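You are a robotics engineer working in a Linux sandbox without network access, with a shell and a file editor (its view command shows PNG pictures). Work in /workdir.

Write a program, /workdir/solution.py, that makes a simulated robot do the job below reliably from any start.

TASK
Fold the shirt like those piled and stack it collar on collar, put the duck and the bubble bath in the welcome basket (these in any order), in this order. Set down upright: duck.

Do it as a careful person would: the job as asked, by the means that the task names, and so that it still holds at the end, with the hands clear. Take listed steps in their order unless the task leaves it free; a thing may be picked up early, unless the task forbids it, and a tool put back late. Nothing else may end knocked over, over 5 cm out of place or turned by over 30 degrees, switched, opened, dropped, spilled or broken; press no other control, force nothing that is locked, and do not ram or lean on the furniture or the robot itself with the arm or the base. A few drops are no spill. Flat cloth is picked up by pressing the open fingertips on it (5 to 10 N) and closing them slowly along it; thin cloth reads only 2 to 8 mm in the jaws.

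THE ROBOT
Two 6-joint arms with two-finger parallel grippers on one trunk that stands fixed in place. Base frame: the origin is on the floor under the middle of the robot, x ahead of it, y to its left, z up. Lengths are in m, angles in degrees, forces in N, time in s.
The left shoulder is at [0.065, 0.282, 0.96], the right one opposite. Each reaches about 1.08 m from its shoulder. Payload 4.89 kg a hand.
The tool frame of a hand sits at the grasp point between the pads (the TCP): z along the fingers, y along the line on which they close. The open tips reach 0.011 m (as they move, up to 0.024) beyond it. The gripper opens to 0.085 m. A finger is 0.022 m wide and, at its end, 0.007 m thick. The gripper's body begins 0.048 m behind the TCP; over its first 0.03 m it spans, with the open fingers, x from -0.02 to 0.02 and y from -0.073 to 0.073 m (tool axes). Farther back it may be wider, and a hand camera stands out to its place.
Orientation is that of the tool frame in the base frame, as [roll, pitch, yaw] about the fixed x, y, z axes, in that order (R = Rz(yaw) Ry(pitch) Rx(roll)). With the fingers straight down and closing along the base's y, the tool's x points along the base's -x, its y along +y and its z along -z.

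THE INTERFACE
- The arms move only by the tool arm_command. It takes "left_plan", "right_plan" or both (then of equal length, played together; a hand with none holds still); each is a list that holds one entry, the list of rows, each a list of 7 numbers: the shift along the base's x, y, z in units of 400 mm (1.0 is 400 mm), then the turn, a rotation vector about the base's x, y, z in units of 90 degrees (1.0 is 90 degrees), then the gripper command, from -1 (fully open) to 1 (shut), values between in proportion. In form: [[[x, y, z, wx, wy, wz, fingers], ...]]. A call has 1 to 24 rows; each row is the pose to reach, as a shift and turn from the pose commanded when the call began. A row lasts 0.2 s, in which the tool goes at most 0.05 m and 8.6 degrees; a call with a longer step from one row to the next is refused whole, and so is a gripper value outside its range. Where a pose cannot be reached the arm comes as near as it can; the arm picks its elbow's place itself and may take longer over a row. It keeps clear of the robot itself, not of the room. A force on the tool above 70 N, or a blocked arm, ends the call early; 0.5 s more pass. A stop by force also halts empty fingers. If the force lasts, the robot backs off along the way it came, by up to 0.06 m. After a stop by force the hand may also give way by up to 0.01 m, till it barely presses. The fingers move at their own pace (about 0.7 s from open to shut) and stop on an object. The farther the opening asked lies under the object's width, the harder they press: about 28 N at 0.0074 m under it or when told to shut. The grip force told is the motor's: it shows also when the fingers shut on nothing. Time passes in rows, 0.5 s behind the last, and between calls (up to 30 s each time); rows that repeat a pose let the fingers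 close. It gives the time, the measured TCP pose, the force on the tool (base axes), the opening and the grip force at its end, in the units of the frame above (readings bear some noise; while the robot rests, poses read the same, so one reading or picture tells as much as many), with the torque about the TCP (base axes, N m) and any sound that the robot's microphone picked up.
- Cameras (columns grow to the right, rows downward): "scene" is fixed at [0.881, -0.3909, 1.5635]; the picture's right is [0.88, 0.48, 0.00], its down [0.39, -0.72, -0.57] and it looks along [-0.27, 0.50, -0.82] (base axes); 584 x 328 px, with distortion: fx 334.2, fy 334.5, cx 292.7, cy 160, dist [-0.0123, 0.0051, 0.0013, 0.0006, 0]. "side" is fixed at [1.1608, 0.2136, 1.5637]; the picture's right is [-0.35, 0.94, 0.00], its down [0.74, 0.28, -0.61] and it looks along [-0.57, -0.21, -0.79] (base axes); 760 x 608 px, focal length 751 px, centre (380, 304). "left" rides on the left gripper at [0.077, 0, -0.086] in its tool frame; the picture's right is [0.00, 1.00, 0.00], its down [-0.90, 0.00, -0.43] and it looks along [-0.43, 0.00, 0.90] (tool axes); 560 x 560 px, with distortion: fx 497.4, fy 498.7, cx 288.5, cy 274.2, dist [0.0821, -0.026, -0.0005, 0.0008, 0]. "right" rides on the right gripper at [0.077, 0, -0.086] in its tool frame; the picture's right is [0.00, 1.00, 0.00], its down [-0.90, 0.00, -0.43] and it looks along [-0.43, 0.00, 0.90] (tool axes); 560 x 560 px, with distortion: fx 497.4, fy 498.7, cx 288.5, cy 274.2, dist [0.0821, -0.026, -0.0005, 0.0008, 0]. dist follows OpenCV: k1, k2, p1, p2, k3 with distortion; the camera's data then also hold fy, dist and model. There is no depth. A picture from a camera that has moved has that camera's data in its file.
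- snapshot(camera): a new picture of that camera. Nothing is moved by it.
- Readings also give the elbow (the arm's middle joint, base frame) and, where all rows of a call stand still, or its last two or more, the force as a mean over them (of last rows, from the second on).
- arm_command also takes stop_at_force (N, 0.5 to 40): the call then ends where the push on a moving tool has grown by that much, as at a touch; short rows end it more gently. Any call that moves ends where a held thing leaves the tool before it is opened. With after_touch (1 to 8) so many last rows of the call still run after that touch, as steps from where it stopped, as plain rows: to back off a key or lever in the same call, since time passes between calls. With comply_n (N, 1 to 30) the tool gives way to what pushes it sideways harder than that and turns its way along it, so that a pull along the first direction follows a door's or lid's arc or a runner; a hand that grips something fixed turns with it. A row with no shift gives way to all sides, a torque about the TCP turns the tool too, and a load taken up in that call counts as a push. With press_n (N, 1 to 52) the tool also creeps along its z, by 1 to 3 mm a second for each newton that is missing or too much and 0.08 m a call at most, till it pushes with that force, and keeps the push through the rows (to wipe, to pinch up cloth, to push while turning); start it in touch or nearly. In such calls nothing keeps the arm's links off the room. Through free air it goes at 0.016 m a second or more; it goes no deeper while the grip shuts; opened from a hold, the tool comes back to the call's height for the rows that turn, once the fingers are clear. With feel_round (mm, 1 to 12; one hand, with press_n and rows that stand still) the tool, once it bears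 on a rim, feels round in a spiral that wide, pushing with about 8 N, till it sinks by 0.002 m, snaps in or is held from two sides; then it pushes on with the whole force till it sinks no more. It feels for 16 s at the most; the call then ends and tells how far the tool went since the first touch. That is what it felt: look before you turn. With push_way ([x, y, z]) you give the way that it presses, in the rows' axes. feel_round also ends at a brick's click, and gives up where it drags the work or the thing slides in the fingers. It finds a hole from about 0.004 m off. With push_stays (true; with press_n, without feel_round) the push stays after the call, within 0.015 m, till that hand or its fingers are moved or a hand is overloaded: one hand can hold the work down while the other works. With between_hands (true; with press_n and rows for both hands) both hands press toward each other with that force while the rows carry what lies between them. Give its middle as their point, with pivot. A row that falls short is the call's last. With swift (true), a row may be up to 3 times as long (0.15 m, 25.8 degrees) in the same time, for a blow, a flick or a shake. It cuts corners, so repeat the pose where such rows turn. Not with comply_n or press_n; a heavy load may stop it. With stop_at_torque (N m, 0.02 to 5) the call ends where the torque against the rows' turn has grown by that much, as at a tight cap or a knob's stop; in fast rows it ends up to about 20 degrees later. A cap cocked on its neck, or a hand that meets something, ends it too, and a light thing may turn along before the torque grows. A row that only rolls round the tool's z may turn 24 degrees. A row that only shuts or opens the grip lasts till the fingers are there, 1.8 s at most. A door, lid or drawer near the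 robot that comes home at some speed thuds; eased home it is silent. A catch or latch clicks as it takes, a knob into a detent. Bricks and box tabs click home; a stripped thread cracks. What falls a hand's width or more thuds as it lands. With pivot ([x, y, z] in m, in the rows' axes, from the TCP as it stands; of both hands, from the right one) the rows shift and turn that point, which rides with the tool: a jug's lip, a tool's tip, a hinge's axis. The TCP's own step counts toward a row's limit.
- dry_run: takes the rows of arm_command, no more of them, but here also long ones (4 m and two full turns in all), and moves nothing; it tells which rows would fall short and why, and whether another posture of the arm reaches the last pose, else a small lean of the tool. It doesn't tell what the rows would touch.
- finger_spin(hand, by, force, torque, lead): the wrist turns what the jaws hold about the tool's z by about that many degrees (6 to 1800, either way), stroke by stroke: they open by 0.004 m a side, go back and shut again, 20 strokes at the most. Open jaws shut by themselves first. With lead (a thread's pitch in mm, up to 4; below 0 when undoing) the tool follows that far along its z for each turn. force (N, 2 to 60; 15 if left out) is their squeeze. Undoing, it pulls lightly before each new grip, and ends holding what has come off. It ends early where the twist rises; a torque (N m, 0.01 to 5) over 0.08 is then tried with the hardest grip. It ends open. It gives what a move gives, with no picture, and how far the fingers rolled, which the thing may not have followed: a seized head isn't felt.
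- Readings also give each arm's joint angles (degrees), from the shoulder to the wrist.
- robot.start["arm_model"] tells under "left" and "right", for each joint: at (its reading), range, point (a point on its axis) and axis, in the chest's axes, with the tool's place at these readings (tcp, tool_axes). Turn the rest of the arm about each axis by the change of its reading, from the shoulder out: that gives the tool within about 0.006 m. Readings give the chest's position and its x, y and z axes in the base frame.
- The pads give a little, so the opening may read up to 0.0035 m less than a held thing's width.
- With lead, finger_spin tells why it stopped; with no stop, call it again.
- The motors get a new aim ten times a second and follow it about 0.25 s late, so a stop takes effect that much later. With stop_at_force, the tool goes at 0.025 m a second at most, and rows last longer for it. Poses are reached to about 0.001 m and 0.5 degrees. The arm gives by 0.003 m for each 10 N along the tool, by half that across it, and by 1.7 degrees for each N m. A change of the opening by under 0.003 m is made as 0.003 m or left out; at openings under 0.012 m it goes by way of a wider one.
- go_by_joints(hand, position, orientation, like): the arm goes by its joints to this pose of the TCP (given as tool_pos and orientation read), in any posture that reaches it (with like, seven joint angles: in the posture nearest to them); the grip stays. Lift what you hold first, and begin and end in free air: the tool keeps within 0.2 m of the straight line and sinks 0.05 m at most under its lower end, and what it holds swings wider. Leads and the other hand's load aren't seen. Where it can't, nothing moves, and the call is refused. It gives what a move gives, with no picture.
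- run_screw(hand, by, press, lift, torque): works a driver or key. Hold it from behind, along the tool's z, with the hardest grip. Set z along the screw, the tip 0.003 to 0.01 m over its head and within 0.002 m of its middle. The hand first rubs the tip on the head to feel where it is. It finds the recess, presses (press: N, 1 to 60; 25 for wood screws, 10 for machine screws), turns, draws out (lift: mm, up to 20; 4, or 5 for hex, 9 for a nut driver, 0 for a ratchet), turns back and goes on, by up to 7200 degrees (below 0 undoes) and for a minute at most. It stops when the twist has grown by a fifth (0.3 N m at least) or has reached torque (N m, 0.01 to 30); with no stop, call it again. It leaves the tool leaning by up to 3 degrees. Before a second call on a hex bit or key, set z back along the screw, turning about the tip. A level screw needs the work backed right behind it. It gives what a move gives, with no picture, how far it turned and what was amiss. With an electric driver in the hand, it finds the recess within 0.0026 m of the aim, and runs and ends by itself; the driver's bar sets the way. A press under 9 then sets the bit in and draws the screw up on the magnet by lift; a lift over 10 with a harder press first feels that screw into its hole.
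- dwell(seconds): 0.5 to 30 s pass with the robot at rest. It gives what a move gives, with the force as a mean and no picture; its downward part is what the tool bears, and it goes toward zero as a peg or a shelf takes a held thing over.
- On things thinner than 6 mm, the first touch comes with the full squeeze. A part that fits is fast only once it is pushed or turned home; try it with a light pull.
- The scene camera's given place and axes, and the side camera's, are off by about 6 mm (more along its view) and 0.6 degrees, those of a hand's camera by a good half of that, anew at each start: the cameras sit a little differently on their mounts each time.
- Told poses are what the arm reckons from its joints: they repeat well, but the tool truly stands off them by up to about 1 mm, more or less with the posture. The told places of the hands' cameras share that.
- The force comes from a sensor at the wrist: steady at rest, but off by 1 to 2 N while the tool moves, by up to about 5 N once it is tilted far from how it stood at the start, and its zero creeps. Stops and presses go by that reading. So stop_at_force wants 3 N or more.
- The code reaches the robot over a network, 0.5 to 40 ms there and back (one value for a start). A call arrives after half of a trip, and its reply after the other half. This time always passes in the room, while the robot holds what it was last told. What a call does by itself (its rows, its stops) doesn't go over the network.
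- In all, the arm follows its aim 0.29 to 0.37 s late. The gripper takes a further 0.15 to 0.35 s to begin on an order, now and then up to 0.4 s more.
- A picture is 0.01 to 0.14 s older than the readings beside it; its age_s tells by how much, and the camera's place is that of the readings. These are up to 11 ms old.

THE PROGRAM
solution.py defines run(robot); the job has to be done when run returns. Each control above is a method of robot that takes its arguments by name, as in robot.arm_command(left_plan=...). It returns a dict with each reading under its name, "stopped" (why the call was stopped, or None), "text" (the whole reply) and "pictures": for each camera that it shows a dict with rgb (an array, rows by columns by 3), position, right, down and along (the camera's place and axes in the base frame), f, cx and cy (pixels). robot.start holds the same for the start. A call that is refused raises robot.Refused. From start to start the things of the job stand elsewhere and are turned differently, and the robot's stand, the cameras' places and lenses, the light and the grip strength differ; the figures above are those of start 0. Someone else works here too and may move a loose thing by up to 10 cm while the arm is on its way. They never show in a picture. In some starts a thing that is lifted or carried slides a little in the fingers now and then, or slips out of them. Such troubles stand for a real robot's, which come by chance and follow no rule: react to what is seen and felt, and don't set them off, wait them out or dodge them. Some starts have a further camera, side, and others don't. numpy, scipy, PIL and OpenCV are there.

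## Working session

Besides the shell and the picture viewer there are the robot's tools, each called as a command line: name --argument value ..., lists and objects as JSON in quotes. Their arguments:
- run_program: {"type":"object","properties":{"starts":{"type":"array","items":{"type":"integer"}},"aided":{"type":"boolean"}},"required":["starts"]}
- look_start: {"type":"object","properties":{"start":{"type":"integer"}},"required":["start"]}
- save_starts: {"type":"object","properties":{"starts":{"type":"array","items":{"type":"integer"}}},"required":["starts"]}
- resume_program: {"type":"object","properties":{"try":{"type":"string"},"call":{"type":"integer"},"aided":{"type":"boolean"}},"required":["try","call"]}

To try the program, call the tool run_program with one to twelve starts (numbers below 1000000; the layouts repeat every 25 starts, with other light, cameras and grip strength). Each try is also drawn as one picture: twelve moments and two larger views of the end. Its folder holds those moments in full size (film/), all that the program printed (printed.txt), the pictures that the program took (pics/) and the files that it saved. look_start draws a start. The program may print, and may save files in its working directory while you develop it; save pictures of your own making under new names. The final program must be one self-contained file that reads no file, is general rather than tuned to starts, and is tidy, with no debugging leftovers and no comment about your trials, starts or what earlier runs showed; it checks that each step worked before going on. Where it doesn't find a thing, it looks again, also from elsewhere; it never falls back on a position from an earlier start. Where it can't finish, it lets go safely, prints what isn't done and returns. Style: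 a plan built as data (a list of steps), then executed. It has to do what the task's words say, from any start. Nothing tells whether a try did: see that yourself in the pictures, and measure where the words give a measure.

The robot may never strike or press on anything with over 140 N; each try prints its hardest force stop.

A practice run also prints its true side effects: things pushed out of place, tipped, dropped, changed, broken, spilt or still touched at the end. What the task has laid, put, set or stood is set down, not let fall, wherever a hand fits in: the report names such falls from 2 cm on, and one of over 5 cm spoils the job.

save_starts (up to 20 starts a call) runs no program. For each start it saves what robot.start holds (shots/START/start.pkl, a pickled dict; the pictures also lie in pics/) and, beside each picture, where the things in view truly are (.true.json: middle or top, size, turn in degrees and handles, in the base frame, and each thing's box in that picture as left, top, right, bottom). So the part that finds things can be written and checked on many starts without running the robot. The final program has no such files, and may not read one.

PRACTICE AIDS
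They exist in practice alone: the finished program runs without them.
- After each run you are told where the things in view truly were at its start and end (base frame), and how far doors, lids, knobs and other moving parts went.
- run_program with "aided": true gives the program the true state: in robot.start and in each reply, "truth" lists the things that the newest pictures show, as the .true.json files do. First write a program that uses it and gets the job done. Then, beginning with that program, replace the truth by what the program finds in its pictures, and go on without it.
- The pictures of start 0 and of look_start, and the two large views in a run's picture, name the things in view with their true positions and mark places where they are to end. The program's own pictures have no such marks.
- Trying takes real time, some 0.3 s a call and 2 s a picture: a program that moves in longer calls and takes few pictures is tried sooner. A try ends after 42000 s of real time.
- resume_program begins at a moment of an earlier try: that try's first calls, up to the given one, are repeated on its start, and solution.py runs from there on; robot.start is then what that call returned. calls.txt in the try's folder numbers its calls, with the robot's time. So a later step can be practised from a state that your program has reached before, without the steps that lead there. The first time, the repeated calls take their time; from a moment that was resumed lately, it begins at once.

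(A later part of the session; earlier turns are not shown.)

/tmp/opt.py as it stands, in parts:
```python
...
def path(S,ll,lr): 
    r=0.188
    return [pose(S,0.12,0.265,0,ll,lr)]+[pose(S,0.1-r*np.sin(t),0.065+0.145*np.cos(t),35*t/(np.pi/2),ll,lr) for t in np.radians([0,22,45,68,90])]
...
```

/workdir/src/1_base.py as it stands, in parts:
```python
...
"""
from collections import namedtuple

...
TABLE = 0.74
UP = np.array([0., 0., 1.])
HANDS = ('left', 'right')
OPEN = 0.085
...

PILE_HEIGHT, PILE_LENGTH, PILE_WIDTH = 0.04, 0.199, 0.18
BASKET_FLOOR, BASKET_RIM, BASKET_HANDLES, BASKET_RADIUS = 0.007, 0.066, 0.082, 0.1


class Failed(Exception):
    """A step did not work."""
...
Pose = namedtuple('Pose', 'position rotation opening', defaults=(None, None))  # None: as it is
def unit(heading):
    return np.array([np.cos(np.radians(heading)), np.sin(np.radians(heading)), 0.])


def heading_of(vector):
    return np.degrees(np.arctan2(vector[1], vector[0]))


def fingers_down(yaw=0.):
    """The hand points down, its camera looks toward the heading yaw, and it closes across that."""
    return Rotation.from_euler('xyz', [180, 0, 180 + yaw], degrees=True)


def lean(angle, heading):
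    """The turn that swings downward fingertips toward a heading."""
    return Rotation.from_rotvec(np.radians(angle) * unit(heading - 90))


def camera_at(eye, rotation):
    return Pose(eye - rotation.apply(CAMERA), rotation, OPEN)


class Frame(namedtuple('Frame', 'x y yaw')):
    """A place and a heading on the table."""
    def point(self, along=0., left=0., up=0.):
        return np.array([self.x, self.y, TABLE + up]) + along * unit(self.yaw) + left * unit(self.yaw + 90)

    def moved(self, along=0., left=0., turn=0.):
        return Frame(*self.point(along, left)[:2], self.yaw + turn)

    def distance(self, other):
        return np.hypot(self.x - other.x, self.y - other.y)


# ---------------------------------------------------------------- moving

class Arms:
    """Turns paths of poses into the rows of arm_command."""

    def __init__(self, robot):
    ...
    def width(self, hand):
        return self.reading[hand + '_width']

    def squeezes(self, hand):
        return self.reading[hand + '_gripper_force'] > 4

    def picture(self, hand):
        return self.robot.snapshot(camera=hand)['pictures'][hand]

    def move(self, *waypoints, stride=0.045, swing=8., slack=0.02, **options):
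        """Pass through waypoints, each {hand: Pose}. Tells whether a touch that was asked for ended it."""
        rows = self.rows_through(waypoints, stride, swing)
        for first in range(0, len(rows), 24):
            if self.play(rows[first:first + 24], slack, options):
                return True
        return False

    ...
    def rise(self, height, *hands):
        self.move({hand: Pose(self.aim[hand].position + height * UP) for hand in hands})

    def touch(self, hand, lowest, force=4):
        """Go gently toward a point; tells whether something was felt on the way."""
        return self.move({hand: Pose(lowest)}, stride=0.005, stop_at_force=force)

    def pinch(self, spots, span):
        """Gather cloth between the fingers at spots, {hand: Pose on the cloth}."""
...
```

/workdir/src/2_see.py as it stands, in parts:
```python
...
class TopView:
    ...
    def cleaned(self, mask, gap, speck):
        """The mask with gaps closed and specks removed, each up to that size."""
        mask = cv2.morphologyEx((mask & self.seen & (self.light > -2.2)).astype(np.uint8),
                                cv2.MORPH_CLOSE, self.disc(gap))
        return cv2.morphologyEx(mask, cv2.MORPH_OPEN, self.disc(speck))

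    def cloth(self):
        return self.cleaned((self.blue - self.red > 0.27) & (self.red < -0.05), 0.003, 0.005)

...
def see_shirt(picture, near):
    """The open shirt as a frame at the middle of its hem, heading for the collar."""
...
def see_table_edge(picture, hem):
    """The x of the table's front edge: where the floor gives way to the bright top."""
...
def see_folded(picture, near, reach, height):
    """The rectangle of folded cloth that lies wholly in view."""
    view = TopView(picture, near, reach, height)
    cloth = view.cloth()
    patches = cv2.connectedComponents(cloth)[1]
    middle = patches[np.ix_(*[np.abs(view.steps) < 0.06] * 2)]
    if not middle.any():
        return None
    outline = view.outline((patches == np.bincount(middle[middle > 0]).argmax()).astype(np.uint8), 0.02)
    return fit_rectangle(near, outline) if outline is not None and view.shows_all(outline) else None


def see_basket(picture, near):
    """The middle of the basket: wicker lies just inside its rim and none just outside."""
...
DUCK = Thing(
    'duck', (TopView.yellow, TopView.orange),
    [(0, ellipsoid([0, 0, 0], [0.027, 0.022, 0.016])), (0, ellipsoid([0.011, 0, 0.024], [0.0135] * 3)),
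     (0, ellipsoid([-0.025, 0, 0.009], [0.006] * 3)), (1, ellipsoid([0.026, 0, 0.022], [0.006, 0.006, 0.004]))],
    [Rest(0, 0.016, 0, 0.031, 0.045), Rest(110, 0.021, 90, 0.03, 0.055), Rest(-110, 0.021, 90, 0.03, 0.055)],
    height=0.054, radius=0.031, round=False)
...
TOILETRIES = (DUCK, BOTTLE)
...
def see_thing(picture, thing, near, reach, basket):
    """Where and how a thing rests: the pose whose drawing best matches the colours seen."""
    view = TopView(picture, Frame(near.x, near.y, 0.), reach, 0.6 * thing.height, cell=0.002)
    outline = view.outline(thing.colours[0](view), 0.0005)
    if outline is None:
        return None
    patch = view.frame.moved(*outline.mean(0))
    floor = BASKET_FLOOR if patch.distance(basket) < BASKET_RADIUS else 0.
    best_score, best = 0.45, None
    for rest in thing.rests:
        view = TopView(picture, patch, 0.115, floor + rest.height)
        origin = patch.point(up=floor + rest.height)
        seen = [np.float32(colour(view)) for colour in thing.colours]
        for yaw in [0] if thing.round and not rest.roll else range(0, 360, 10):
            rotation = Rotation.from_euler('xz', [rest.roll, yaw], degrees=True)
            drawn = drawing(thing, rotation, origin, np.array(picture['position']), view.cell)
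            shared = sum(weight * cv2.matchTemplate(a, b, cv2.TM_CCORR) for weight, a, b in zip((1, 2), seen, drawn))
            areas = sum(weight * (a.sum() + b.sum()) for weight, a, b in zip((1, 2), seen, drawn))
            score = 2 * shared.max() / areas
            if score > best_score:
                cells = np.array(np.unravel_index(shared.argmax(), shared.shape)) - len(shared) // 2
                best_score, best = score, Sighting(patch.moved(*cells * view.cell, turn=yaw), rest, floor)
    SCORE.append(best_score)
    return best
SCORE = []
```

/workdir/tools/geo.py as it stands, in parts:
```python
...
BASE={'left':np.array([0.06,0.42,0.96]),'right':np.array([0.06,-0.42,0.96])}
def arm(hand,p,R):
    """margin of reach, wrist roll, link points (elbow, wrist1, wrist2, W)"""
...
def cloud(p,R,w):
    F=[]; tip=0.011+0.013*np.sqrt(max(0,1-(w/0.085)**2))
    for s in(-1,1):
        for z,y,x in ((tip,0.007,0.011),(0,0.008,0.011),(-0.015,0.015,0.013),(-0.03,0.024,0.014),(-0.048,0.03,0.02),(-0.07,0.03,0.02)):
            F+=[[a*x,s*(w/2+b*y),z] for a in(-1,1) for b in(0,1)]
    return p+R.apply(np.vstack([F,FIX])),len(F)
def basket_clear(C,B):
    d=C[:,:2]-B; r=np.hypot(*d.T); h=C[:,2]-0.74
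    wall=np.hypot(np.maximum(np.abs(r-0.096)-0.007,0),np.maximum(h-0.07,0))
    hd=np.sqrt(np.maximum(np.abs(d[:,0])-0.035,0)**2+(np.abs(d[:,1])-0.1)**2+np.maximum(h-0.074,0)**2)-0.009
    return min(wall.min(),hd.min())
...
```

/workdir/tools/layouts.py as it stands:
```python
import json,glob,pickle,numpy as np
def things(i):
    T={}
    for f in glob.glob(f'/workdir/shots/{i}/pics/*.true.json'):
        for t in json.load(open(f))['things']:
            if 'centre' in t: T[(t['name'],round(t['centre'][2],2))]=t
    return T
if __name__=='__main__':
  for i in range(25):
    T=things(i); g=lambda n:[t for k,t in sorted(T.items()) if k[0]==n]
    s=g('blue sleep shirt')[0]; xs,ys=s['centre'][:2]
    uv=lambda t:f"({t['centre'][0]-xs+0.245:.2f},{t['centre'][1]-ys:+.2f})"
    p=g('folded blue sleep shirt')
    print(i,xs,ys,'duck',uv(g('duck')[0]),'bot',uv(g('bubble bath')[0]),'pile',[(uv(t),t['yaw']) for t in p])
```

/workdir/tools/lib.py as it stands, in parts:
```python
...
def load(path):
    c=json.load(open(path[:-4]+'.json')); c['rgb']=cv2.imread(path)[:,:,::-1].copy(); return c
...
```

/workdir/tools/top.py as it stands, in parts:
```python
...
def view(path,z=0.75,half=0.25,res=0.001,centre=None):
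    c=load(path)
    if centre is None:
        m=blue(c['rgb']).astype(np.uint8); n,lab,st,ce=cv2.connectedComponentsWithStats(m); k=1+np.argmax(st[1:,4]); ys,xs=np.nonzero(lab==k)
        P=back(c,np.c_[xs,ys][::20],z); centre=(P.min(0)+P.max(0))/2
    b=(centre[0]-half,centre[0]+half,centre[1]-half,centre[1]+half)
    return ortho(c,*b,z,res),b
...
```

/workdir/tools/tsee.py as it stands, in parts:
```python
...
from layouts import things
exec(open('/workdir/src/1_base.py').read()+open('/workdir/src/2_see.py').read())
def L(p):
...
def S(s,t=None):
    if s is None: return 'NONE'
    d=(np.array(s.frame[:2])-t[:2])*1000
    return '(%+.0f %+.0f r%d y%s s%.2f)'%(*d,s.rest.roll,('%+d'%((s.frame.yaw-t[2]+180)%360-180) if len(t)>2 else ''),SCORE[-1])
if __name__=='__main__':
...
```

View /workdir/v/a.png

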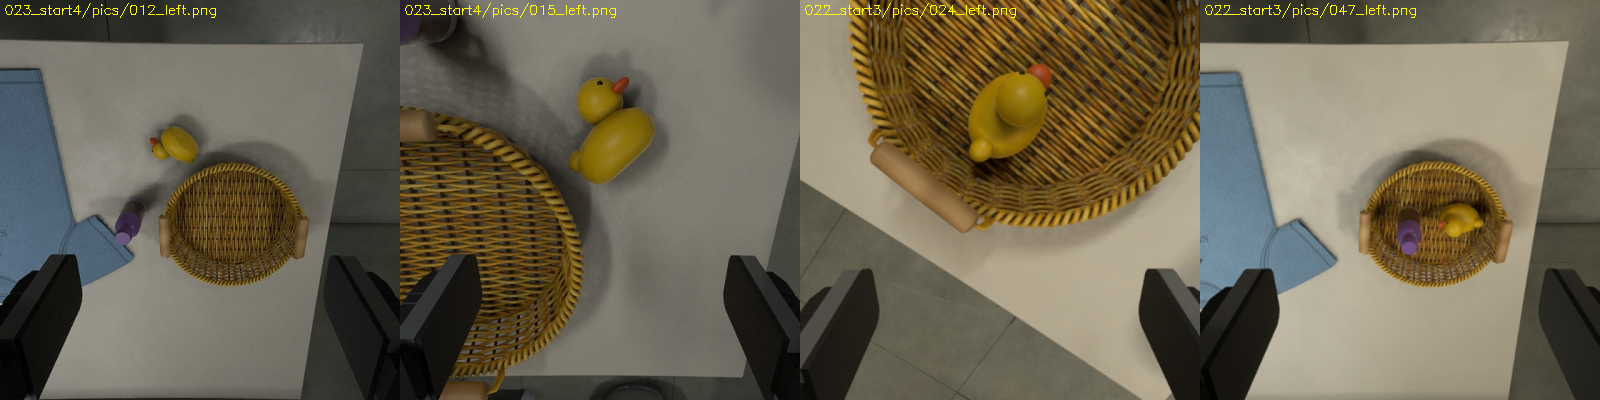

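```bash
cd /workdir && python3 - <<'E'
import re
p='src/1_base.py'; s=open(p).read()
s=s.replace("""PILE_HEIGHT, PILE_LENGTH, PILE_WIDTH = 0.04, 0.199, 0.18
BASKET_FLOOR, BASKET_RIM, BASKET_HANDLES, BASKET_RADIUS = 0.007, 0.066, 0.082, 0.1
""","""PILE_HEIGHT, PILE_LENGTH, PILE_WIDTH = 0.04, 0.199, 0.18
BASKET_FLOOR, BASKET_RIM, BASKET_RADIUS = 0.007, 0.044, 0.105
""")
s=s.replace("""        return np.hypot(self.x - other.x, self.y - other.y)
""","""        return np.hypot(self.x - other.x, self.y - other.y)

    def heading_to(self, other):
        return heading_of([other.x - self.x, other.y - self.y])


ARM_BASES = {'left': Frame(0.06, 0.42, 0.), 'right': Frame(0.06, -0.42, 0.)}
""")
s=s.replace("""def fingers_down(""","""def wrapped(angle):
    return (angle + 180) % 360 - 180


def fingers_down(""")
open(p,'w').write(s)
p='src/2_see.py'; s=open(p).read()
s=s.replace("    SCORE.append(best_score)\n","").replace("SCORE = []\n","")
s=s.replace("""    cloth = view.cloth()
    patches = cv2.connectedComponents(cloth)[1]
""","""    patches = cv2.connectedComponents(view.cleaned(view.cloth() > 0, 0.001, 0.015))[1]
""")
open(p,'w').write(s)
s=open('tools/tsee.py').read().replace(" s%.2f)'",")'").replace(",SCORE[-1])",")"); open('tools/tsee.py','w').write(s)
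E
cat > src/3_shirt.py <<'E'


# ---------------------------------------------------------------- the job

class Job:
    """What all steps share: the arms, and what has been seen so far."""

    def __init__(self, robot):
        self.arms = Arms(robot)
        self.hem = self.edge = self.strip = self.station = self.pile = self.home = self.basket = None
        self.sightings = {}

    def look(self, hand, pose, see, what):
        """What see finds in a picture from that pose, or else from places round it."""
        for offset in ([0, 0, 0], [-0.03, 0.03, 0.04], [-0.06, 0.14, 0.06], [-0.06, -0.04, 0.06], [0.04, 0.05, 0.02]):
            self.arms.move({hand: pose._replace(position=pose.position + offset)}, slack=0.1)
            found = see(self.arms.picture(hand))
            if found is not None:
                return found
        raise Failed(f'{what} is nowhere to be seen')

    def withdraw(self, *hands):
        self.arms.move({hand: RESTING[hand] for hand in hands})

    def let_go(self):
        """Lower what is held till it rests, open the fingers and take the hands away."""
        arms = self.arms
        holding = [hand for hand in HANDS if arms.squeezes(hand)]
        if holding:
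            drop = min(arms.aim[hand].position[2] for hand in holding) - TABLE - 0.02
            arms.move({hand: Pose(arms.aim[hand].position - drop * UP) for hand in holding},
                      stride=0.01, slack=1., stop_at_force=4)
            arms.grip(0.07, *holding)
        low = [hand for hand in HANDS if arms.aim[hand].position[2] < TABLE + 0.2]
        if low:
            arms.move({hand: Pose(np.append(arms.aim[hand].position[:2], TABLE + 0.2)) for hand in low}, slack=1.)


RESTING = {'left': Pose(np.array([0.5, 0.3, 1.08]), fingers_down(), OPEN),
           'right': Pose(np.array([0.5, -0.25, 1.08]), fingers_down(), OPEN)}


# ---------------------------------------------------------------- the shirt

def find_shirt(job):
    """Also settles where the folded strip and the pile will lie side by side in reach of both arms."""
    hem = Frame(0.65, -0.235, 0.)
    job.withdraw('left')
    for _ in range(2):
        pose = Pose(np.array([0.6, hem.y, TABLE + 0.46]), lean(5, 0) * fingers_down(), OPEN)
        hem = job.look('right', pose, lambda picture: see_shirt(picture, hem.moved(0.2)), 'the shirt')
    job.hem = hem
    job.edge = job.look('right', pose, lambda picture: see_table_edge(picture, hem), "the table's edge")
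    farther = job.edge - 0.6
    job.strip = Frame(hem.x - 0.01 - 0.5 * max(farther, 0), max(hem.y + 0.035, -0.265 + 0.7 * farther), 0.)
    yaw = np.interp(job.strip.y - 0.8 * farther, [-0.265, -0.14], [32, 10])
    half_across = (PILE_LENGTH * unit(yaw)[1] + PILE_WIDTH * unit(yaw)[0]) / 2
    job.station = Frame(job.edge + 0.07, job.strip.y - PILE_WIDTH / 2 - 0.007 - half_across, yaw)


def fold_sides(job):
    """Lift the shirt by its left fold line and lay it down to and fro, so that both sides end under it."""
    arms, hem, goal = job.arms, job.hem, job.strip
    alongs, pitches = {'left': 0.025, 'right': P['along']}, {'left': 20, 'right': P['pitch']}

    def hands(frame, left, up, roll=0., opening=None, back=0.):
        rolls = {'left': roll, 'right': 0.}
        return {hand: Pose(frame.point(alongs[hand] - back, left, up),
                           lean(rolls[hand], frame.yaw - 90) * lean(pitches[hand], frame.yaw) * fingers_down(frame.yaw),
                           opening) for hand in HANDS}

    spots = hands(hem, 0.092, 0.005)
    spots['right'] = hands(hem, P['off'], 0.005)['right']
    arms.move({hand: Pose(spot.position + [-0.03, 0, 0.17], spot.rotation, 0.025) for hand, spot in spots.items()})
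    arms.pinch(spots, 0.025)
    between = Frame(goal.x, (hem.y + goal.y) / 2, goal.yaw)
    arms.move(hands(between, 0.08, 0.18, 10), hands(goal, 0.05, 0.335, 20, back=0.03), stride=0.03)
    arms.move(hands(goal, -0.12, 0.212, 20), hands(goal, -0.02, 0.125, 20), hands(goal, 0.085, 0.033, 20), stride=0.025)
    arms.grip(0.03, *HANDS)
    arms.move(hands(goal, 0.11, 0.08, 20, back=0.01), stride=0.02)
    arms.move(hands(goal, 0.11, 0.2, 20, back=0.05))
    job.withdraw('left')
    strip = job.look('right', Pose(goal.point(0.04, 0., 0.41), fingers_down(), OPEN),
                     lambda picture: see_folded(picture, goal.moved(0.2), 0.27, 0.008), 'the half-folded shirt')
    print('strip', np.round([*strip.centre, strip.length, strip.width], 3), np.round(goal, 3))
    if abs(strip.width - PILE_WIDTH) > 0.03 or strip.length < 1.8 * PILE_LENGTH:
        raise Failed('the sides did not fold under')
    job.strip = strip.centre.moved(-strip.length / 2)


def look_at_pile(job, near, height):
    """The outline of the pile, seen by a hand that leans so that its arm keeps off the wall beyond."""
    for _ in range(3):
        pose = camera_at(Frame(near.x - 0.08, near.y + 0.08, 0.).point(up=0.4),
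                         lean(15, -90) * lean(-8, 0) * fingers_down())
        pile = job.look('right', pose, lambda picture: see_folded(picture, near, 0.22, height), 'the pile')
        if pile.centre.distance(near) < 0.04:
            break
        near = pile.centre
    print('pile', np.round([*pile.centre, pile.length, pile.width], 3)); TRUTH(job)
    return pile


def slide_pile(job, goal, height, tolerance):
    """Press the open fingertips on the pile and slide it; it lags a little, so they go a little farther."""
    arms = job.arms

    def hand(frame, up):
        return {'right': Pose(frame.point(up=up), lean(25, frame.yaw - 90) * fingers_down(frame.yaw + 90), OPEN)}

    for _ in range(4):
        pile = job.pile
        aim = Frame(*goal.point()[:2] + 0.006 * unit(pile.heading_to(goal))[:2],
                    goal.yaw + np.clip(0.3 * (goal.yaw - pile.yaw), -4, 4))
        arms.move(hand(pile, height + 0.1), hand(pile, height + 0.035))
        if not arms.touch('right', pile.point(up=height - 0.025), force=3):
            raise Failed('the pile was not felt')
        up = arms.aim['right'].position[2] - TABLE
        arms.move(*[hand(pile, up)] * 4, hand(aim, up), stride=0.02, swing=4, slack=0.04, press_n=6, push_way=[0, 0, -1])
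        arms.rise(0.08, 'right')
        job.pile = look_at_pile(job, goal, height - 0.01).centre
        if job.pile.distance(goal) < tolerance and abs(job.pile.yaw - goal.yaw) < 6:
            return
    raise Failed('the pile does not slide into place')


def fetch_pile(job):
    job.pile = job.home = look_at_pile(job, Frame(job.edge + 0.16, job.hem.y - 0.325, 0.), PILE_HEIGHT - 0.01).centre
    slide_pile(job, job.station, PILE_HEIGHT, 0.012)


def fold_onto_pile(job):
    """Lift the strip by its middle, so that it hangs folded, and lay it on the pile, collar end first."""
    arms, pile = job.arms, job.pile
    middle = job.strip.moved(P['m'])

    def hands(frame, along, up, pitch=0., roll=45., spread=0.002):
        sides, rolls = {'left': 1, 'right': -1}, {'left': roll, 'right': 0.}
        return {hand: Pose(frame.point(along, sides[hand] * (P['g'] + spread), up),
                           lean(pitch, frame.yaw) * lean(rolls[hand], frame.yaw - 90) * fingers_down(frame.yaw + 90))
                for hand in HANDS}

    arms.move(hands(middle, -0.05, 0.2, roll=P['roll'], spread=0.04), hands(middle, 0., 0.12, roll=P['roll']))
    arms.pinch(hands(middle, 0., 0.01, roll=P['roll'], spread=0.), 0.05)
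    arc = [hands(pile, 0.1 - 0.188 * np.sin(angle), PILE_HEIGHT + 0.025 + 0.145 * np.cos(angle), 35 * angle / (np.pi / 2))
           for angle in np.linspace(0, np.pi / 2, 5)]
    arms.move(hands(middle, 0., 0.12, roll=(P['roll'] + 45) / 2), hands(middle, -0.02, 0.265), hands(pile, 0.12, 0.265), *arc)
    arms.grip(0.035, *HANDS)
    arms.move(hands(pile, -0.137, PILE_HEIGHT + 0.075, 35, spread=0.015), hands(pile, -0.137, 0.22, 20, spread=0.015),
              stride=0.03)
    job.withdraw('left')
    stack = look_at_pile(job, pile, PILE_HEIGHT + 0.015)
    if stack.length > PILE_LENGTH + 0.04 or stack.width > PILE_WIDTH + 0.04:
        raise Failed('the shirt does not lie square on the pile')


def return_pile(job):
    slide_pile(job, job.home, PILE_HEIGHT + 0.02, 0.025)
    job.withdraw('right')
E
cat > src/4_things.py <<'E'


# ---------------------------------------------------------------- the duck and the bubble bath

def survey(job):
    """Find the basket, the duck and the bubble bath, which are to the left of the shirt."""
    near = Frame(job.edge + 0.2, job.hem.y + 0.36, 0.)
    pose = Pose(near.point(-0.145, 0., 0.41), fingers_down(), OPEN)
    job.basket = job.look('left', pose, lambda picture: see_basket(picture, near), 'the basket')
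    for thing in TOILETRIES:
        job.sightings[thing.name] = job.look(
            'left', pose, lambda picture: see_thing(picture, thing, near, 0.4, job.basket), 'the ' + thing.name)
    print('survey', [(np.round(s.frame, 3).tolist(), s.rest.roll, s.floor) for s in job.sightings.values()])


def hand_for(place):
    return 'left' if ARM_BASES['left'].distance(place) < 0.9 else 'right'


def room(job, thing, place):
    """How far a thing at a place, and the hand round it, stay from the other thing and the basket's wall."""
    other = next(each for each in TOILETRIES if each is not thing)
    centre = job.sightings[other.name].frame
    fingers = [place.moved(0., left) for left in np.linspace(-0.055, 0.055, 7)]
    return min(0.02, place.distance(centre) - thing.radius - other.radius,
               min(part.distance(centre) for part in [*fingers, place.moved(-0.04)]) - other.radius - 0.014,
               min(abs(part.distance(job.basket) - BASKET_RADIUS + 0.01) for part in fingers) + 0.005)


def best_place(job, thing, hand, places):
    """Of places with a yaw for the hand, one that has room and suits the arm; earlier ones are preferred."""
    def merit(rank):
        askew = abs(wrapped(places[rank].yaw - ARM_BASES[hand].heading_to(places[rank])))
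        return room(job, thing, places[rank]) - 0.00003 * askew - (askew > 125) - 0.004 * rank / len(places)
    return places[max(range(len(places)), key=merit)]


def best_grip(job, thing):
    frame, rest, _ = job.sightings[thing.name]
    turns = range(0, 360, 15 if thing.round and not rest.roll else 180)
    return best_place(job, thing, hand_for(frame), [frame.moved(turn=rest.grip_yaw + turn) for turn in turns])


def holding(place, up, pitch=15.):
    return Pose(place.point(up=up), lean(pitch, place.yaw) * fingers_down(place.yaw))


def look_closely(job, hand, thing, grip):
    """Hover over a thing and see it anew. The grip is shifted to suit, unless the thing has been moved."""
    before = job.sightings[thing.name].frame
    job.arms.move({hand: holding(grip, 0.19)._replace(opening=0.07)})
    seen = see_thing(job.arms.picture(hand), thing, before, 0.1, job.basket)
    if seen is None or seen.frame.distance(before) > 0.02:
        raise Failed(f'the {thing.name} is no longer there')
    return Frame(seen.frame.x, seen.frame.y, grip.yaw)


def grasp(job, hand, pose, width):
    arms = job.arms
    arms.move({hand: Pose(pose.position + 0.06 * UP, pose.rotation, min(width + 0.026, OPEN))})
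    if arms.touch(hand, pose.position):
        raise Failed('something is under the fingers')
    arms.grip(width - 0.007, hand)
    if not arms.squeezes(hand) or arms.width(hand) > width + 0.008:
        raise Failed('the grasp missed')


def set_down(job, hand, pose):
    arms = job.arms
    arms.move({hand: pose._replace(position=pose.position + 0.03 * UP)})
    if not arms.squeezes(hand):
        raise Failed('it slipped out of the fingers')
    arms.touch(hand, pose.position - 0.008 * UP, force=3)
    arms.grip(min(arms.width(hand) + 0.022, OPEN), hand)
    arms.rise(0.12, hand)


def carry(job, thing, places, floor=0.):
    """Take a thing as it rests to the best of some places."""
    arms, seen = job.arms, job.sightings[thing.name]
    hand, height = hand_for(seen.frame), seen.rest.grip_height
    if hand == 'right':
        job.withdraw('left')
    grip = look_closely(job, hand, thing, best_grip(job, thing))
    grasp(job, hand, holding(grip, seen.floor + height), seen.rest.grip_width)
    place = best_place(job, thing, hand, places)
    arms.move({hand: holding(grip, height + 0.115)}, {hand: holding(place, height + 0.115)}, stride=0.035)
    set_down(job, hand, holding(place, floor + height))


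def stand_up(job, thing):
    """Take a lying thing with the hand leaning over its head, and swing the hand through a right angle."""
    arms, seen = job.arms, job.sightings[thing.name]
    grip = look_closely(job, 'left', thing, best_place(job, thing, 'left', [
        frame for frame in (seen.frame.moved(turn=90), seen.frame.moved(turn=-90))
        if wrapped(frame.yaw - ARM_BASES['left'].heading_to(frame)) > 0]))
    head = -np.sign(seen.rest.roll * wrapped(grip.yaw - seen.frame.yaw))
    offset = seen.rest.grip_height - seen.rest.height
    grip = grip.moved(head * offset)
    grasp(job, 'left', holding(grip, seen.rest.grip_height, -45 * head), seen.rest.grip_width)
    arms.move({'left': holding(grip, 0.09, -45 * head)}, {'left': holding(grip, 0.09, 45 * head)})
    set_down(job, 'left', holding(grip, thing.rests[0].height + offset, 45 * head))


def facing(place, hand, turns):
    return [Frame(place.x, place.y, ARM_BASES[hand].heading_to(place) + turn) for turn in turns]


def keep_at(job, pending, handle):
    """Look, handle one of the things that are pending, and look again, till none is left."""
    for _ in range(12):
        survey(job)
        things = [thing for thing in TOILETRIES if pending(thing, job.sightings[thing.name])]
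        if not things:
            return
        thing = max(things, key=lambda each: room(job, each, best_grip(job, each))
                    - bool(job.sightings[each.name].rest.roll))
        try:
            handle(thing, job.sightings[thing.name])
        except Failed as trouble:
            print(f'Another go at the {thing.name}: {trouble}.')
            job.let_go()
        job.withdraw('right')
    raise Failed(f'the {thing.name} is not in its place')


def make_room(job):
    """Set what stands where the shirt and the hands will pass aside, in front of the basket."""
    def set_aside(thing, seen):
        spots = [Frame(job.edge + inward, job.basket.y + left, 0.)
                 for left in (0., 0.03, 0.06, 0.09, -0.03) for inward in (0.07, 0.05, 0.09)]
        hand = hand_for(seen.frame)
        carry(job, thing, [place for spot in spots if ARM_BASES[hand].distance(spot) < 0.9
                           for place in facing(spot, hand, range(-90, 91, 30))])

    keep_at(job, lambda thing, seen: seen.frame.y - thing.radius < job.strip.y + 0.215, set_aside)


def fill_basket(job):
    """The low duck goes to the near side, the tall bottle beyond it; what lies on its side is stood up first."""
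    def put_in(thing, seen):
        free = Frame(job.edge + 0.08, job.basket.y - 0.16, 0.)
        hand, outward = hand_for(seen.frame), ARM_BASES['left'].heading_to(job.basket)
        if hand == 'left' and not seen.rest.roll:
            bearings = outward + np.array([0, 30, -30, 60, -60, 90, -90, 120, -120, 180]) + (200 if thing is DUCK else 70)
            spots = [Frame(job.basket.x, job.basket.y, bearing).moved(min(0.068 - thing.radius, 0.045))
                     for bearing in bearings]
            carry(job, thing, [place for spot in spots for place in facing(spot, hand, range(-60, 61, 15))], BASKET_FLOOR)
        elif seen.frame.distance(free) > 0.03:
            carry(job, thing, facing(free, 'left', (90, -90)))
        else:
            stand_up(job, thing)

    keep_at(job, lambda thing, seen: not seen.floor or seen.rest.roll, put_in)
    job.withdraw(*HANDS)


# ---------------------------------------------------------------- the plan

PLAN = [
    ('find the shirt', find_shirt),
    ('make room beside the shirt', make_room),
    ('fold the sides of the shirt under', fold_sides),
    ('slide the pile within reach of both hands', fetch_pile),
    ('fold the shirt onto the pile, collar on collar', fold_onto_pile),
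    ('slide the stack back to its place', return_pile),
    ('stand the duck and the bubble bath in the basket', fill_basket),
]


def run(robot):
    job = Job(robot)
    for number, (name, step) in enumerate(PLAN):
        try:
            step(job)
        except (Failed, robot.Refused) as trouble:
            print(f'Could not {name}: {trouble}.')
            print('Not done: ' + '; '.join(name for name, _ in PLAN[number:]) + '.')
            with suppress(Failed, robot.Refused):
                job.let_go()
                job.withdraw(*HANDS)
            return
    print('The shirt is on its pile; the duck and the bubble bath stand in the basket.')
E
sed -i 's/^from collections import namedtuple/from collections import namedtuple\nfrom contextlib import suppress/' src/1_base.py
cat > src/9_dev.py <<'E'

P = dict(along=0.355, pitch=38, off=0.085, m=0.19, g=0.07, roll=30)
def TRUTH(job):
    for t in job.arms.robot.snapshot(camera='right').get('truth', []) if 'truth' in job.arms.robot.start else []:
        if 'shirt' in t['name']: print('  T', {k: v for k, v in t.items() if k not in ('box',)})
E
cat > tools/mock.py <<'E'
import sys,json,glob,io,contextlib; sys.path.insert(0,'/workdir/tools')
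from geo import *
from layouts import things
import pickle
def build():
    G={}; exec(''.join(open(f).read() for f in sorted(glob.glob('/workdir/src/*.py'))),G); return G
class Mock:
    class Refused(Exception): pass
    def __init__(s,i,G,pile_yaw=0):
        s.G=G; d=pickle.load(open(f'/workdir/shots/{i}/start.pkl','rb')); s.start={k:v for k,v in d.items() if k!='truth'}
        T=things(i); g=lambda n:[t for k,t in sorted(T.items()) if k[0]==n]; F=G['Frame']
        s.xs,s.ys=g('blue sleep shirt')[0]['centre'][:2]; s.B=F(s.xs+0.005,s.ys+0.4,0)
        s.th={'duck':F(*g('duck')[0]['centre'][:2],g('duck')[0]['yaw']-90),'bubble bath':F(*g('bubble bath')[0]['centre'][:2],0)}
        s.pile=F(s.xs-0.245+0.17,s.ys-0.345,pile_yaw); s.p={h:np.array(d[h+'_tool_pos']) for h in BASE}; s.R={h:Rot.from_euler('xyz',d[h+'_orientation'],degrees=True) for h in BASE}; s.w={h:0.085 for h in BASE}
        s.held=None; s.log={}; s.step=''; s.n=0; s.roll={'duck':0,'bubble bath':0}; s.rows=0
    def note(s,k,v):
        if v<s.log.get(k,(9e9,))[0]: s.log[k]=(v,s.step+':'+str(s.n))
    def snapshot(s,camera): return {'pictures':{camera:None}}
    def arm_command(s,left_plan=None,right_plan=None,**o):
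        plans={h:p[0] for h,p in (('left',left_plan),('right',right_plan)) if p}; p0,R0=dict(s.p),dict(s.R); s.n+=1; stop=None; F=s.G['Frame']
        for k in range(len(next(iter(plans.values())))):
            s.rows+=1
            for h in plans:
                r=np.array(plans[h][k]); p=p0[h]+0.4*r[:3]; R=Rot.from_rotvec(r[3:6]*np.pi/2)*R0[h]
                assert np.linalg.norm(p-s.p[h])<=0.05 and (R*s.R[h].inv()).magnitude()<=np.radians(8.6)
                s.p[h],s.R[h],s.w[h]=p,R,(1-r[6])/2*0.085
            C={}
            for h in BASE:
                m,roll,L=arm(h,s.p[h],s.R[h]); c,nf=cloud(s.p[h],s.R[h],s.w[h]); C[h]=np.vstack([c[::3]]+[a+(b-a)*t for a,b in zip(L,L[1:]) for t in np.linspace(0,1,6)]),len(c[::3])
                if h not in plans: continue
                s.note('reach'+h[0],m); s.note('roll',(175-abs(roll))/1000); s.note('table',c[nf:,2].min()-0.74); s.note('basket',basket_clear(c,np.array(s.B[:2])))
                if h=='right': s.note('wall',min(L[1][1]-0.05,L[0][1]-0.065,c[:,1].min())-(s.ys-0.475))
                for n,f in s.th.items():
                    if n==s.held or np.hypot(*(s.p[h][:2]-f[:2]))<0.015: continue
                    r,H=(0.03,0.054) if n=='duck' else (0.017,0.092); H+=0.007*(f.distance(s.B)<0.1)
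                    s.note('thing',np.hypot(np.maximum(np.hypot(*(c[:,:2]-f[:2]).T)-r,0),np.maximum(c[:,2]-0.74-H,0)).min())
            (A,na),(B,nb)=C['left'],C['right']; D=np.linalg.norm(A[:,None]-B[None],axis=-1); D[na:]-=0.05; D[:,nb:]-=0.05; s.note('self',D.min())
            if 'stop_at_force' in o and s.step in('fetch_pile','return_pile') and s.p['right'][2]<0.74+0.052+0.02*(s.step=='return_pile'): stop='as was asked'; break
        if 'press_n' in o and s.step in('fetch_pile','return_pile'):
            z=s.R['right'].apply([0,0,1]); s.pile=F(*s.p['right'][:2],np.degrees(np.arctan2(z[1],z[0]))+90)
        out={'stopped':stop}
        for h in BASE:
            f=0
            for n,t in s.th.items():
                W=0.045 if n=='duck' else 0.034
                if s.roll[n] and n=='duck': W=0.055
                if h in plans and s.step in('make_room','fill_basket'):
                    if s.held==n and s.w[h]>W:
                        s.held=None; y=s.R[h].apply([0,1,0]); s.th[n]=F(*s.p[h][:2],t.yaw+np.degrees(np.arctan2(y[1],y[0]))-s.y0)
                        if s.R[h].apply([0,0,1])@s.z0<0.1: s.roll[n]=0
                    elif s.held is None and s.w[h]<W and np.hypot(*(s.p[h][:2]-t[:2]))<0.02 and s.p[h][2]<0.82: s.held=n; y=s.R[h].apply([0,1,0]); s.y0=np.degrees(np.arctan2(y[1],y[0])); s.z0=s.R[h].apply([0,0,1]); s.note('picks',0); s.picks=getattr(s,'picks','')+n[0]+h[0].upper()+' '
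                    if s.held==n: f=20
            out.update({h+'_tool_pos':s.p[h],h+'_orientation':s.R[h].as_euler('xyz',degrees=True),h+'_width':max(s.w[h],0.004),h+'_gripper_force':f})
        return out
def trial(i,pile_yaw=0,prep=None,only=None):
    G=build(); m=Mock(i,G,pile_yaw); F,Rc=G['Frame'],G['Rectangle']
    if prep: prep(m,G)
    G['see_shirt']=lambda p,n:F(m.xs-0.205,m.ys-0.0065,2); G['see_table_edge']=lambda p,h:m.xs-0.245; G['see_basket']=lambda p,n:m.B
    G['see_folded']=lambda p,n,r,h:Rc(n.moved(turn=1.5),0.39,0.172) if r>0.25 else Rc(m.pile,0.195,0.18)
    G['see_thing']=lambda p,t,n,r,b:G['Sighting'](m.th[t.name],[x for x in t.rests if x.roll==m.roll[t.name]][0],0.007*(m.th[t.name].distance(m.B)<0.1))
    job=G['Job'](m); buf=io.StringIO()
    with contextlib.redirect_stdout(buf):
        for name,st in G['PLAN']:
            if only and st.__name__ not in only: continue
            m.step=st.__name__; m.n=0; st(job)
            if m.step=='find_shirt': geo=np.round([job.strip.y-job.hem.y,job.station.y,job.station.yaw],3)
    lim=dict(reachl=0.012,reachr=0.012,roll=0.008,table=0.015,basket=0.015,wall=0.025,thing=0.015,self=0.035)
    return '%d (%.3f %.3f) %s %s%s rows %d '%(i,m.xs,m.ys,geo.tolist(),getattr(m,'picks',''),'RETRY' if 'Another' in buf.getvalue() else '',m.rows)+' '.join('%s %.0f@%s'%(k,1000*v,w) for k,(v,w) in m.log.items() if k in lim and v<lim[k])
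if __name__=='__main__':
    from multiprocessing import Pool
    for l in Pool().starmap(trial,[(i,(-20,20)[i%2]) for i in (eval(sys.argv[1]) if len(sys.argv)>1 else range(25))]): print(l)
E
sed -i 's/np.abs(r-0.096)-0.007,0),np.maximum(h-0.07,0))/np.abs(r-0.098)-0.007,0),np.maximum(h-0.05,0))/; s/np.maximum(h-0.074,0)/np.maximum(h-0.062,0)/' tools/geo.py; nproc; time OMP_NUM_THREADS=1 python3 tools/mock.py
```

```text
2
0 (0.845 -0.185) [0.035, -0.363, 12.904] dL dL bL  rows 504 basket 6@fill_basket:11 thing 9@fill_basket:10 self 11@fold_sides:1
1 (0.895 -0.335) [0.112, -0.456, 32.0] dL bL  rows 491 reachl 10@fold_onto_pile:1 roll 7@fold_onto_pile:6 basket 6@fill_basket:11 thing 12@fill_basket:24 self -2@fold_sides:1
2 (0.895 -0.335) [0.112, -0.456, 32.0] bL dL bL  rows 550 reachl 10@fold_onto_pile:1 roll 7@fold_onto_pile:6 basket 6@fill_basket:6 thing 12@fill_basket:24 self -20@fold_sides:1
3 (0.895 -0.235) [0.035, -0.43, 28.744] bL dL bL  rows 544 basket 2@fill_basket:6 thing 12@fill_basket:24 self 0@fold_sides:1 wall -16@fold_onto_pile:8
4 (0.845 -0.185) [0.035, -0.363, 12.904] bL dL bL  rows 518 basket 1@make_room:6 thing 13@fill_basket:24 self 11@fold_sides:1
5 (0.895 -0.235) [0.035, -0.43, 28.744] dL dL bL  rows 529 basket 6@fill_basket:11 thing 9@fill_basket:10 self 0@fold_sides:1 wall -16@fold_onto_pile:8
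6 (0.895 -0.285) [0.062, -0.456, 32.0] dL bL  rows 479 reachl 10@fold_onto_pile:1 roll 7@fold_onto_pile:6 basket 6@fill_basket:11 thing 12@fill_basket:24 self 3@fold_sides:1 wall 0@fold_onto_pile:8
7 (0.845 -0.135) [0.035, -0.309, 10.0] dL bL dL  rows 520 basket 6@fill_basket:24 self 17@fold_sides:1
8 (0.845 -0.235) [0.035, -0.424, 21.704] bL dL bL  rows 533 basket 6@fill_basket:11 thing 13@fill_basket:24 self 6@fold_sides:1 wall 19@fold_onto_pile:8
9 (0.895 -0.235) [0.035, -0.43, 28.744] bL dL bL  rows 542 basket 6@fill_basket:11 thing 12@fill_basket:24 self 0@fold_sides:1 wall -16@fold_onto_pile:8
10 (0.845 -0.285) [0.035, -0.482, 30.504] dL bL  rows 472 roll 4@fold_onto_pile:8 basket 6@fill_basket:11 thing 13@fill_basket:24 self 10@fold_sides:1 wall -3@fold_onto_pile:8
11 (0.895 -0.285) [0.062, -0.456, 32.0] dL dL bL  rows 536 reachl 10@fold_onto_pile:1 roll 7@fold_onto_pile:6 basket 6@fill_basket:11 thing 0@make_room:11 self -11@fold_sides:1 wall 2@fold_onto_pile:8
12 (0.845 -0.185) [0.035, -0.363, 12.904] bL dL  rows 446 basket 6@fill_basket:24 self 17@fold_sides:1
13 (0.895 -0.335) [0.112, -0.456, 32.0] bL dL bL  rows 551 reachl 10@fold_onto_pile:1 roll 7@fold_onto_pile:6 basket 6@fill_basket:11 thing 12@fill_basket:24 self -20@fold_sides:1
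14 (0.845 -0.185) [0.035, -0.363, 12.904] bL dL bL  rows 502 basket 6@fill_basket:11 thing 13@fill_basket:24 self 11@fold_sides:1
15 (0.895 -0.185) [0.035, -0.372, 19.944] bL dL  rows 469 basket 0@fill_basket:19 self 13@fold_sides:1 reachr 8@fold_sides:4 wall 12@fold_onto_pile:8
16 (0.895 -0.135) [0.035, -0.311, 11.144] dL bL  rows 447 basket 6@fill_basket:11 thing 13@fill_basket:24 self 16@fold_sides:1 reachr -11@fold_sides:4 wall 19@fold_onto_pile:8
17 (0.895 -0.285) [0.062, -0.456, 32.0] bL bL dL  rows 536 reachl 10@fold_onto_pile:1 roll 7@fold_onto_pile:6 basket 6@fill_basket:24 self -11@fold_sides:1 wall 2@fold_onto_pile:8
18 (0.845 -0.185) [0.035, -0.363, 12.904] dL bL  rows 444 basket 6@fill_basket:11 thing 13@fill_basket:24 self 17@fold_sides:1
19 (0.845 -0.185) [0.035, -0.363, 12.904] dL bL  rows 447 basket 6@fill_basket:11 thing 1@fill_basket:6 self 17@fold_sides:1
20 (0.845 -0.335) [0.077, -0.491, 32.0] dL bL  rows 481 reachl 9@fold_sides:7 roll 2@fold_onto_pile:8 basket 6@fill_basket:11 thing 13@fill_basket:24 self 5@fold_sides:1
21 (0.895 -0.285) [0.062, -0.456, 32.0] dR dL bL  rows 562 reachl 10@fold_onto_pile:1 roll 7@fold_onto_pile:6 basket 6@fill_basket:11 thing 9@fill_basket:10 self -11@fold_sides:1 wall 2@fold_onto_pile:8
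22 (0.845 -0.285) [0.035, -0.482, 30.504] bL dL bL  rows 544 roll 4@fold_onto_pile:8 basket 6@fill_basket:11 thing 13@fill_basket:24 self -3@fold_sides:1 wall -3@fold_onto_pile:8
23 (0.895 -0.285) [0.062, -0.456, 32.0] dL bL  rows 483 reachl 10@fold_onto_pile:1 roll 7@fold_onto_pile:6 basket 6@fill_basket:11 thing 9@fill_basket:10 self 3@fold_sides:1 wall 2@fold_onto_pile:8
24 (0.895 -0.285) [0.062, -0.456, 32.0] bR dL bL  rows 569 reachl 10@fold_onto_pile:1 roll 7@fold_onto_pile:6 basket 6@fill_basket:11 thing 12@fill_basket:24 self -11@fold_sides:1 wall 0@fold_onto_pile:8
real	0m5.089s
user	0m9.329s
sys	0m0.262s
```

```bash
cd /workdir && cat > /tmp/d.py <<'E'
import sys; sys.path.insert(0,'/workdir/tools')
from mock import *
def prep(m,G):
    o=m.arm_command
    def f(**k):
        r=o(**k)
        if m.step=='fill_basket' and m.n in(6,10,11,24):
            c,nf=cloud(m.p['left'],m.R['left'],m.w['left']); d=[basket_clear(x[None],np.array(m.B[:2])) for x in c]; j=np.argmin(d)
            sys.stderr.write(f"{m.n} {(m.p['left']-m.B.point()).round(3)} {m.R['left'].as_euler('xyz',degrees=True).round()} {d[j]:.3f} {m.R['left'].inv().apply(c[j]-m.p['left']).round(3)} {(c[j]-m.B.point()).round(3)}\n")
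        return r
    m.arm_command=f
print(trial(18,0,prep))
E
python3 /tmp/d.py
```

```text
18 (0.845 -0.185) [0.035, -0.363, 12.904] dL bL  rows 449 basket 6@fill_basket:11 thing 13@fill_basket:24 self 17@fold_sides:16 [-0.167  0.048  0.031] [-180.   15. -147.] 0.028 [-0.013 -0.05  -0.015] [-0.132  0.01   0.049]
10 [-0.037 -0.004  0.03 ] [180.  15. 165.] 0.013 [ 0.014 -0.043 -0.03 ] [-0.069 -0.039  0.055]
11 [-0.037 -0.004  0.03 ] [180.  15. 165.] 0.006 [ 0.014 -0.054 -0.03 ] [-0.072 -0.05   0.055]
24 [0.026 0.037 0.059] [-180.   15.  168.] 0.011 [-0.011  0.032  0.022] [0.048 0.065 0.041]
```

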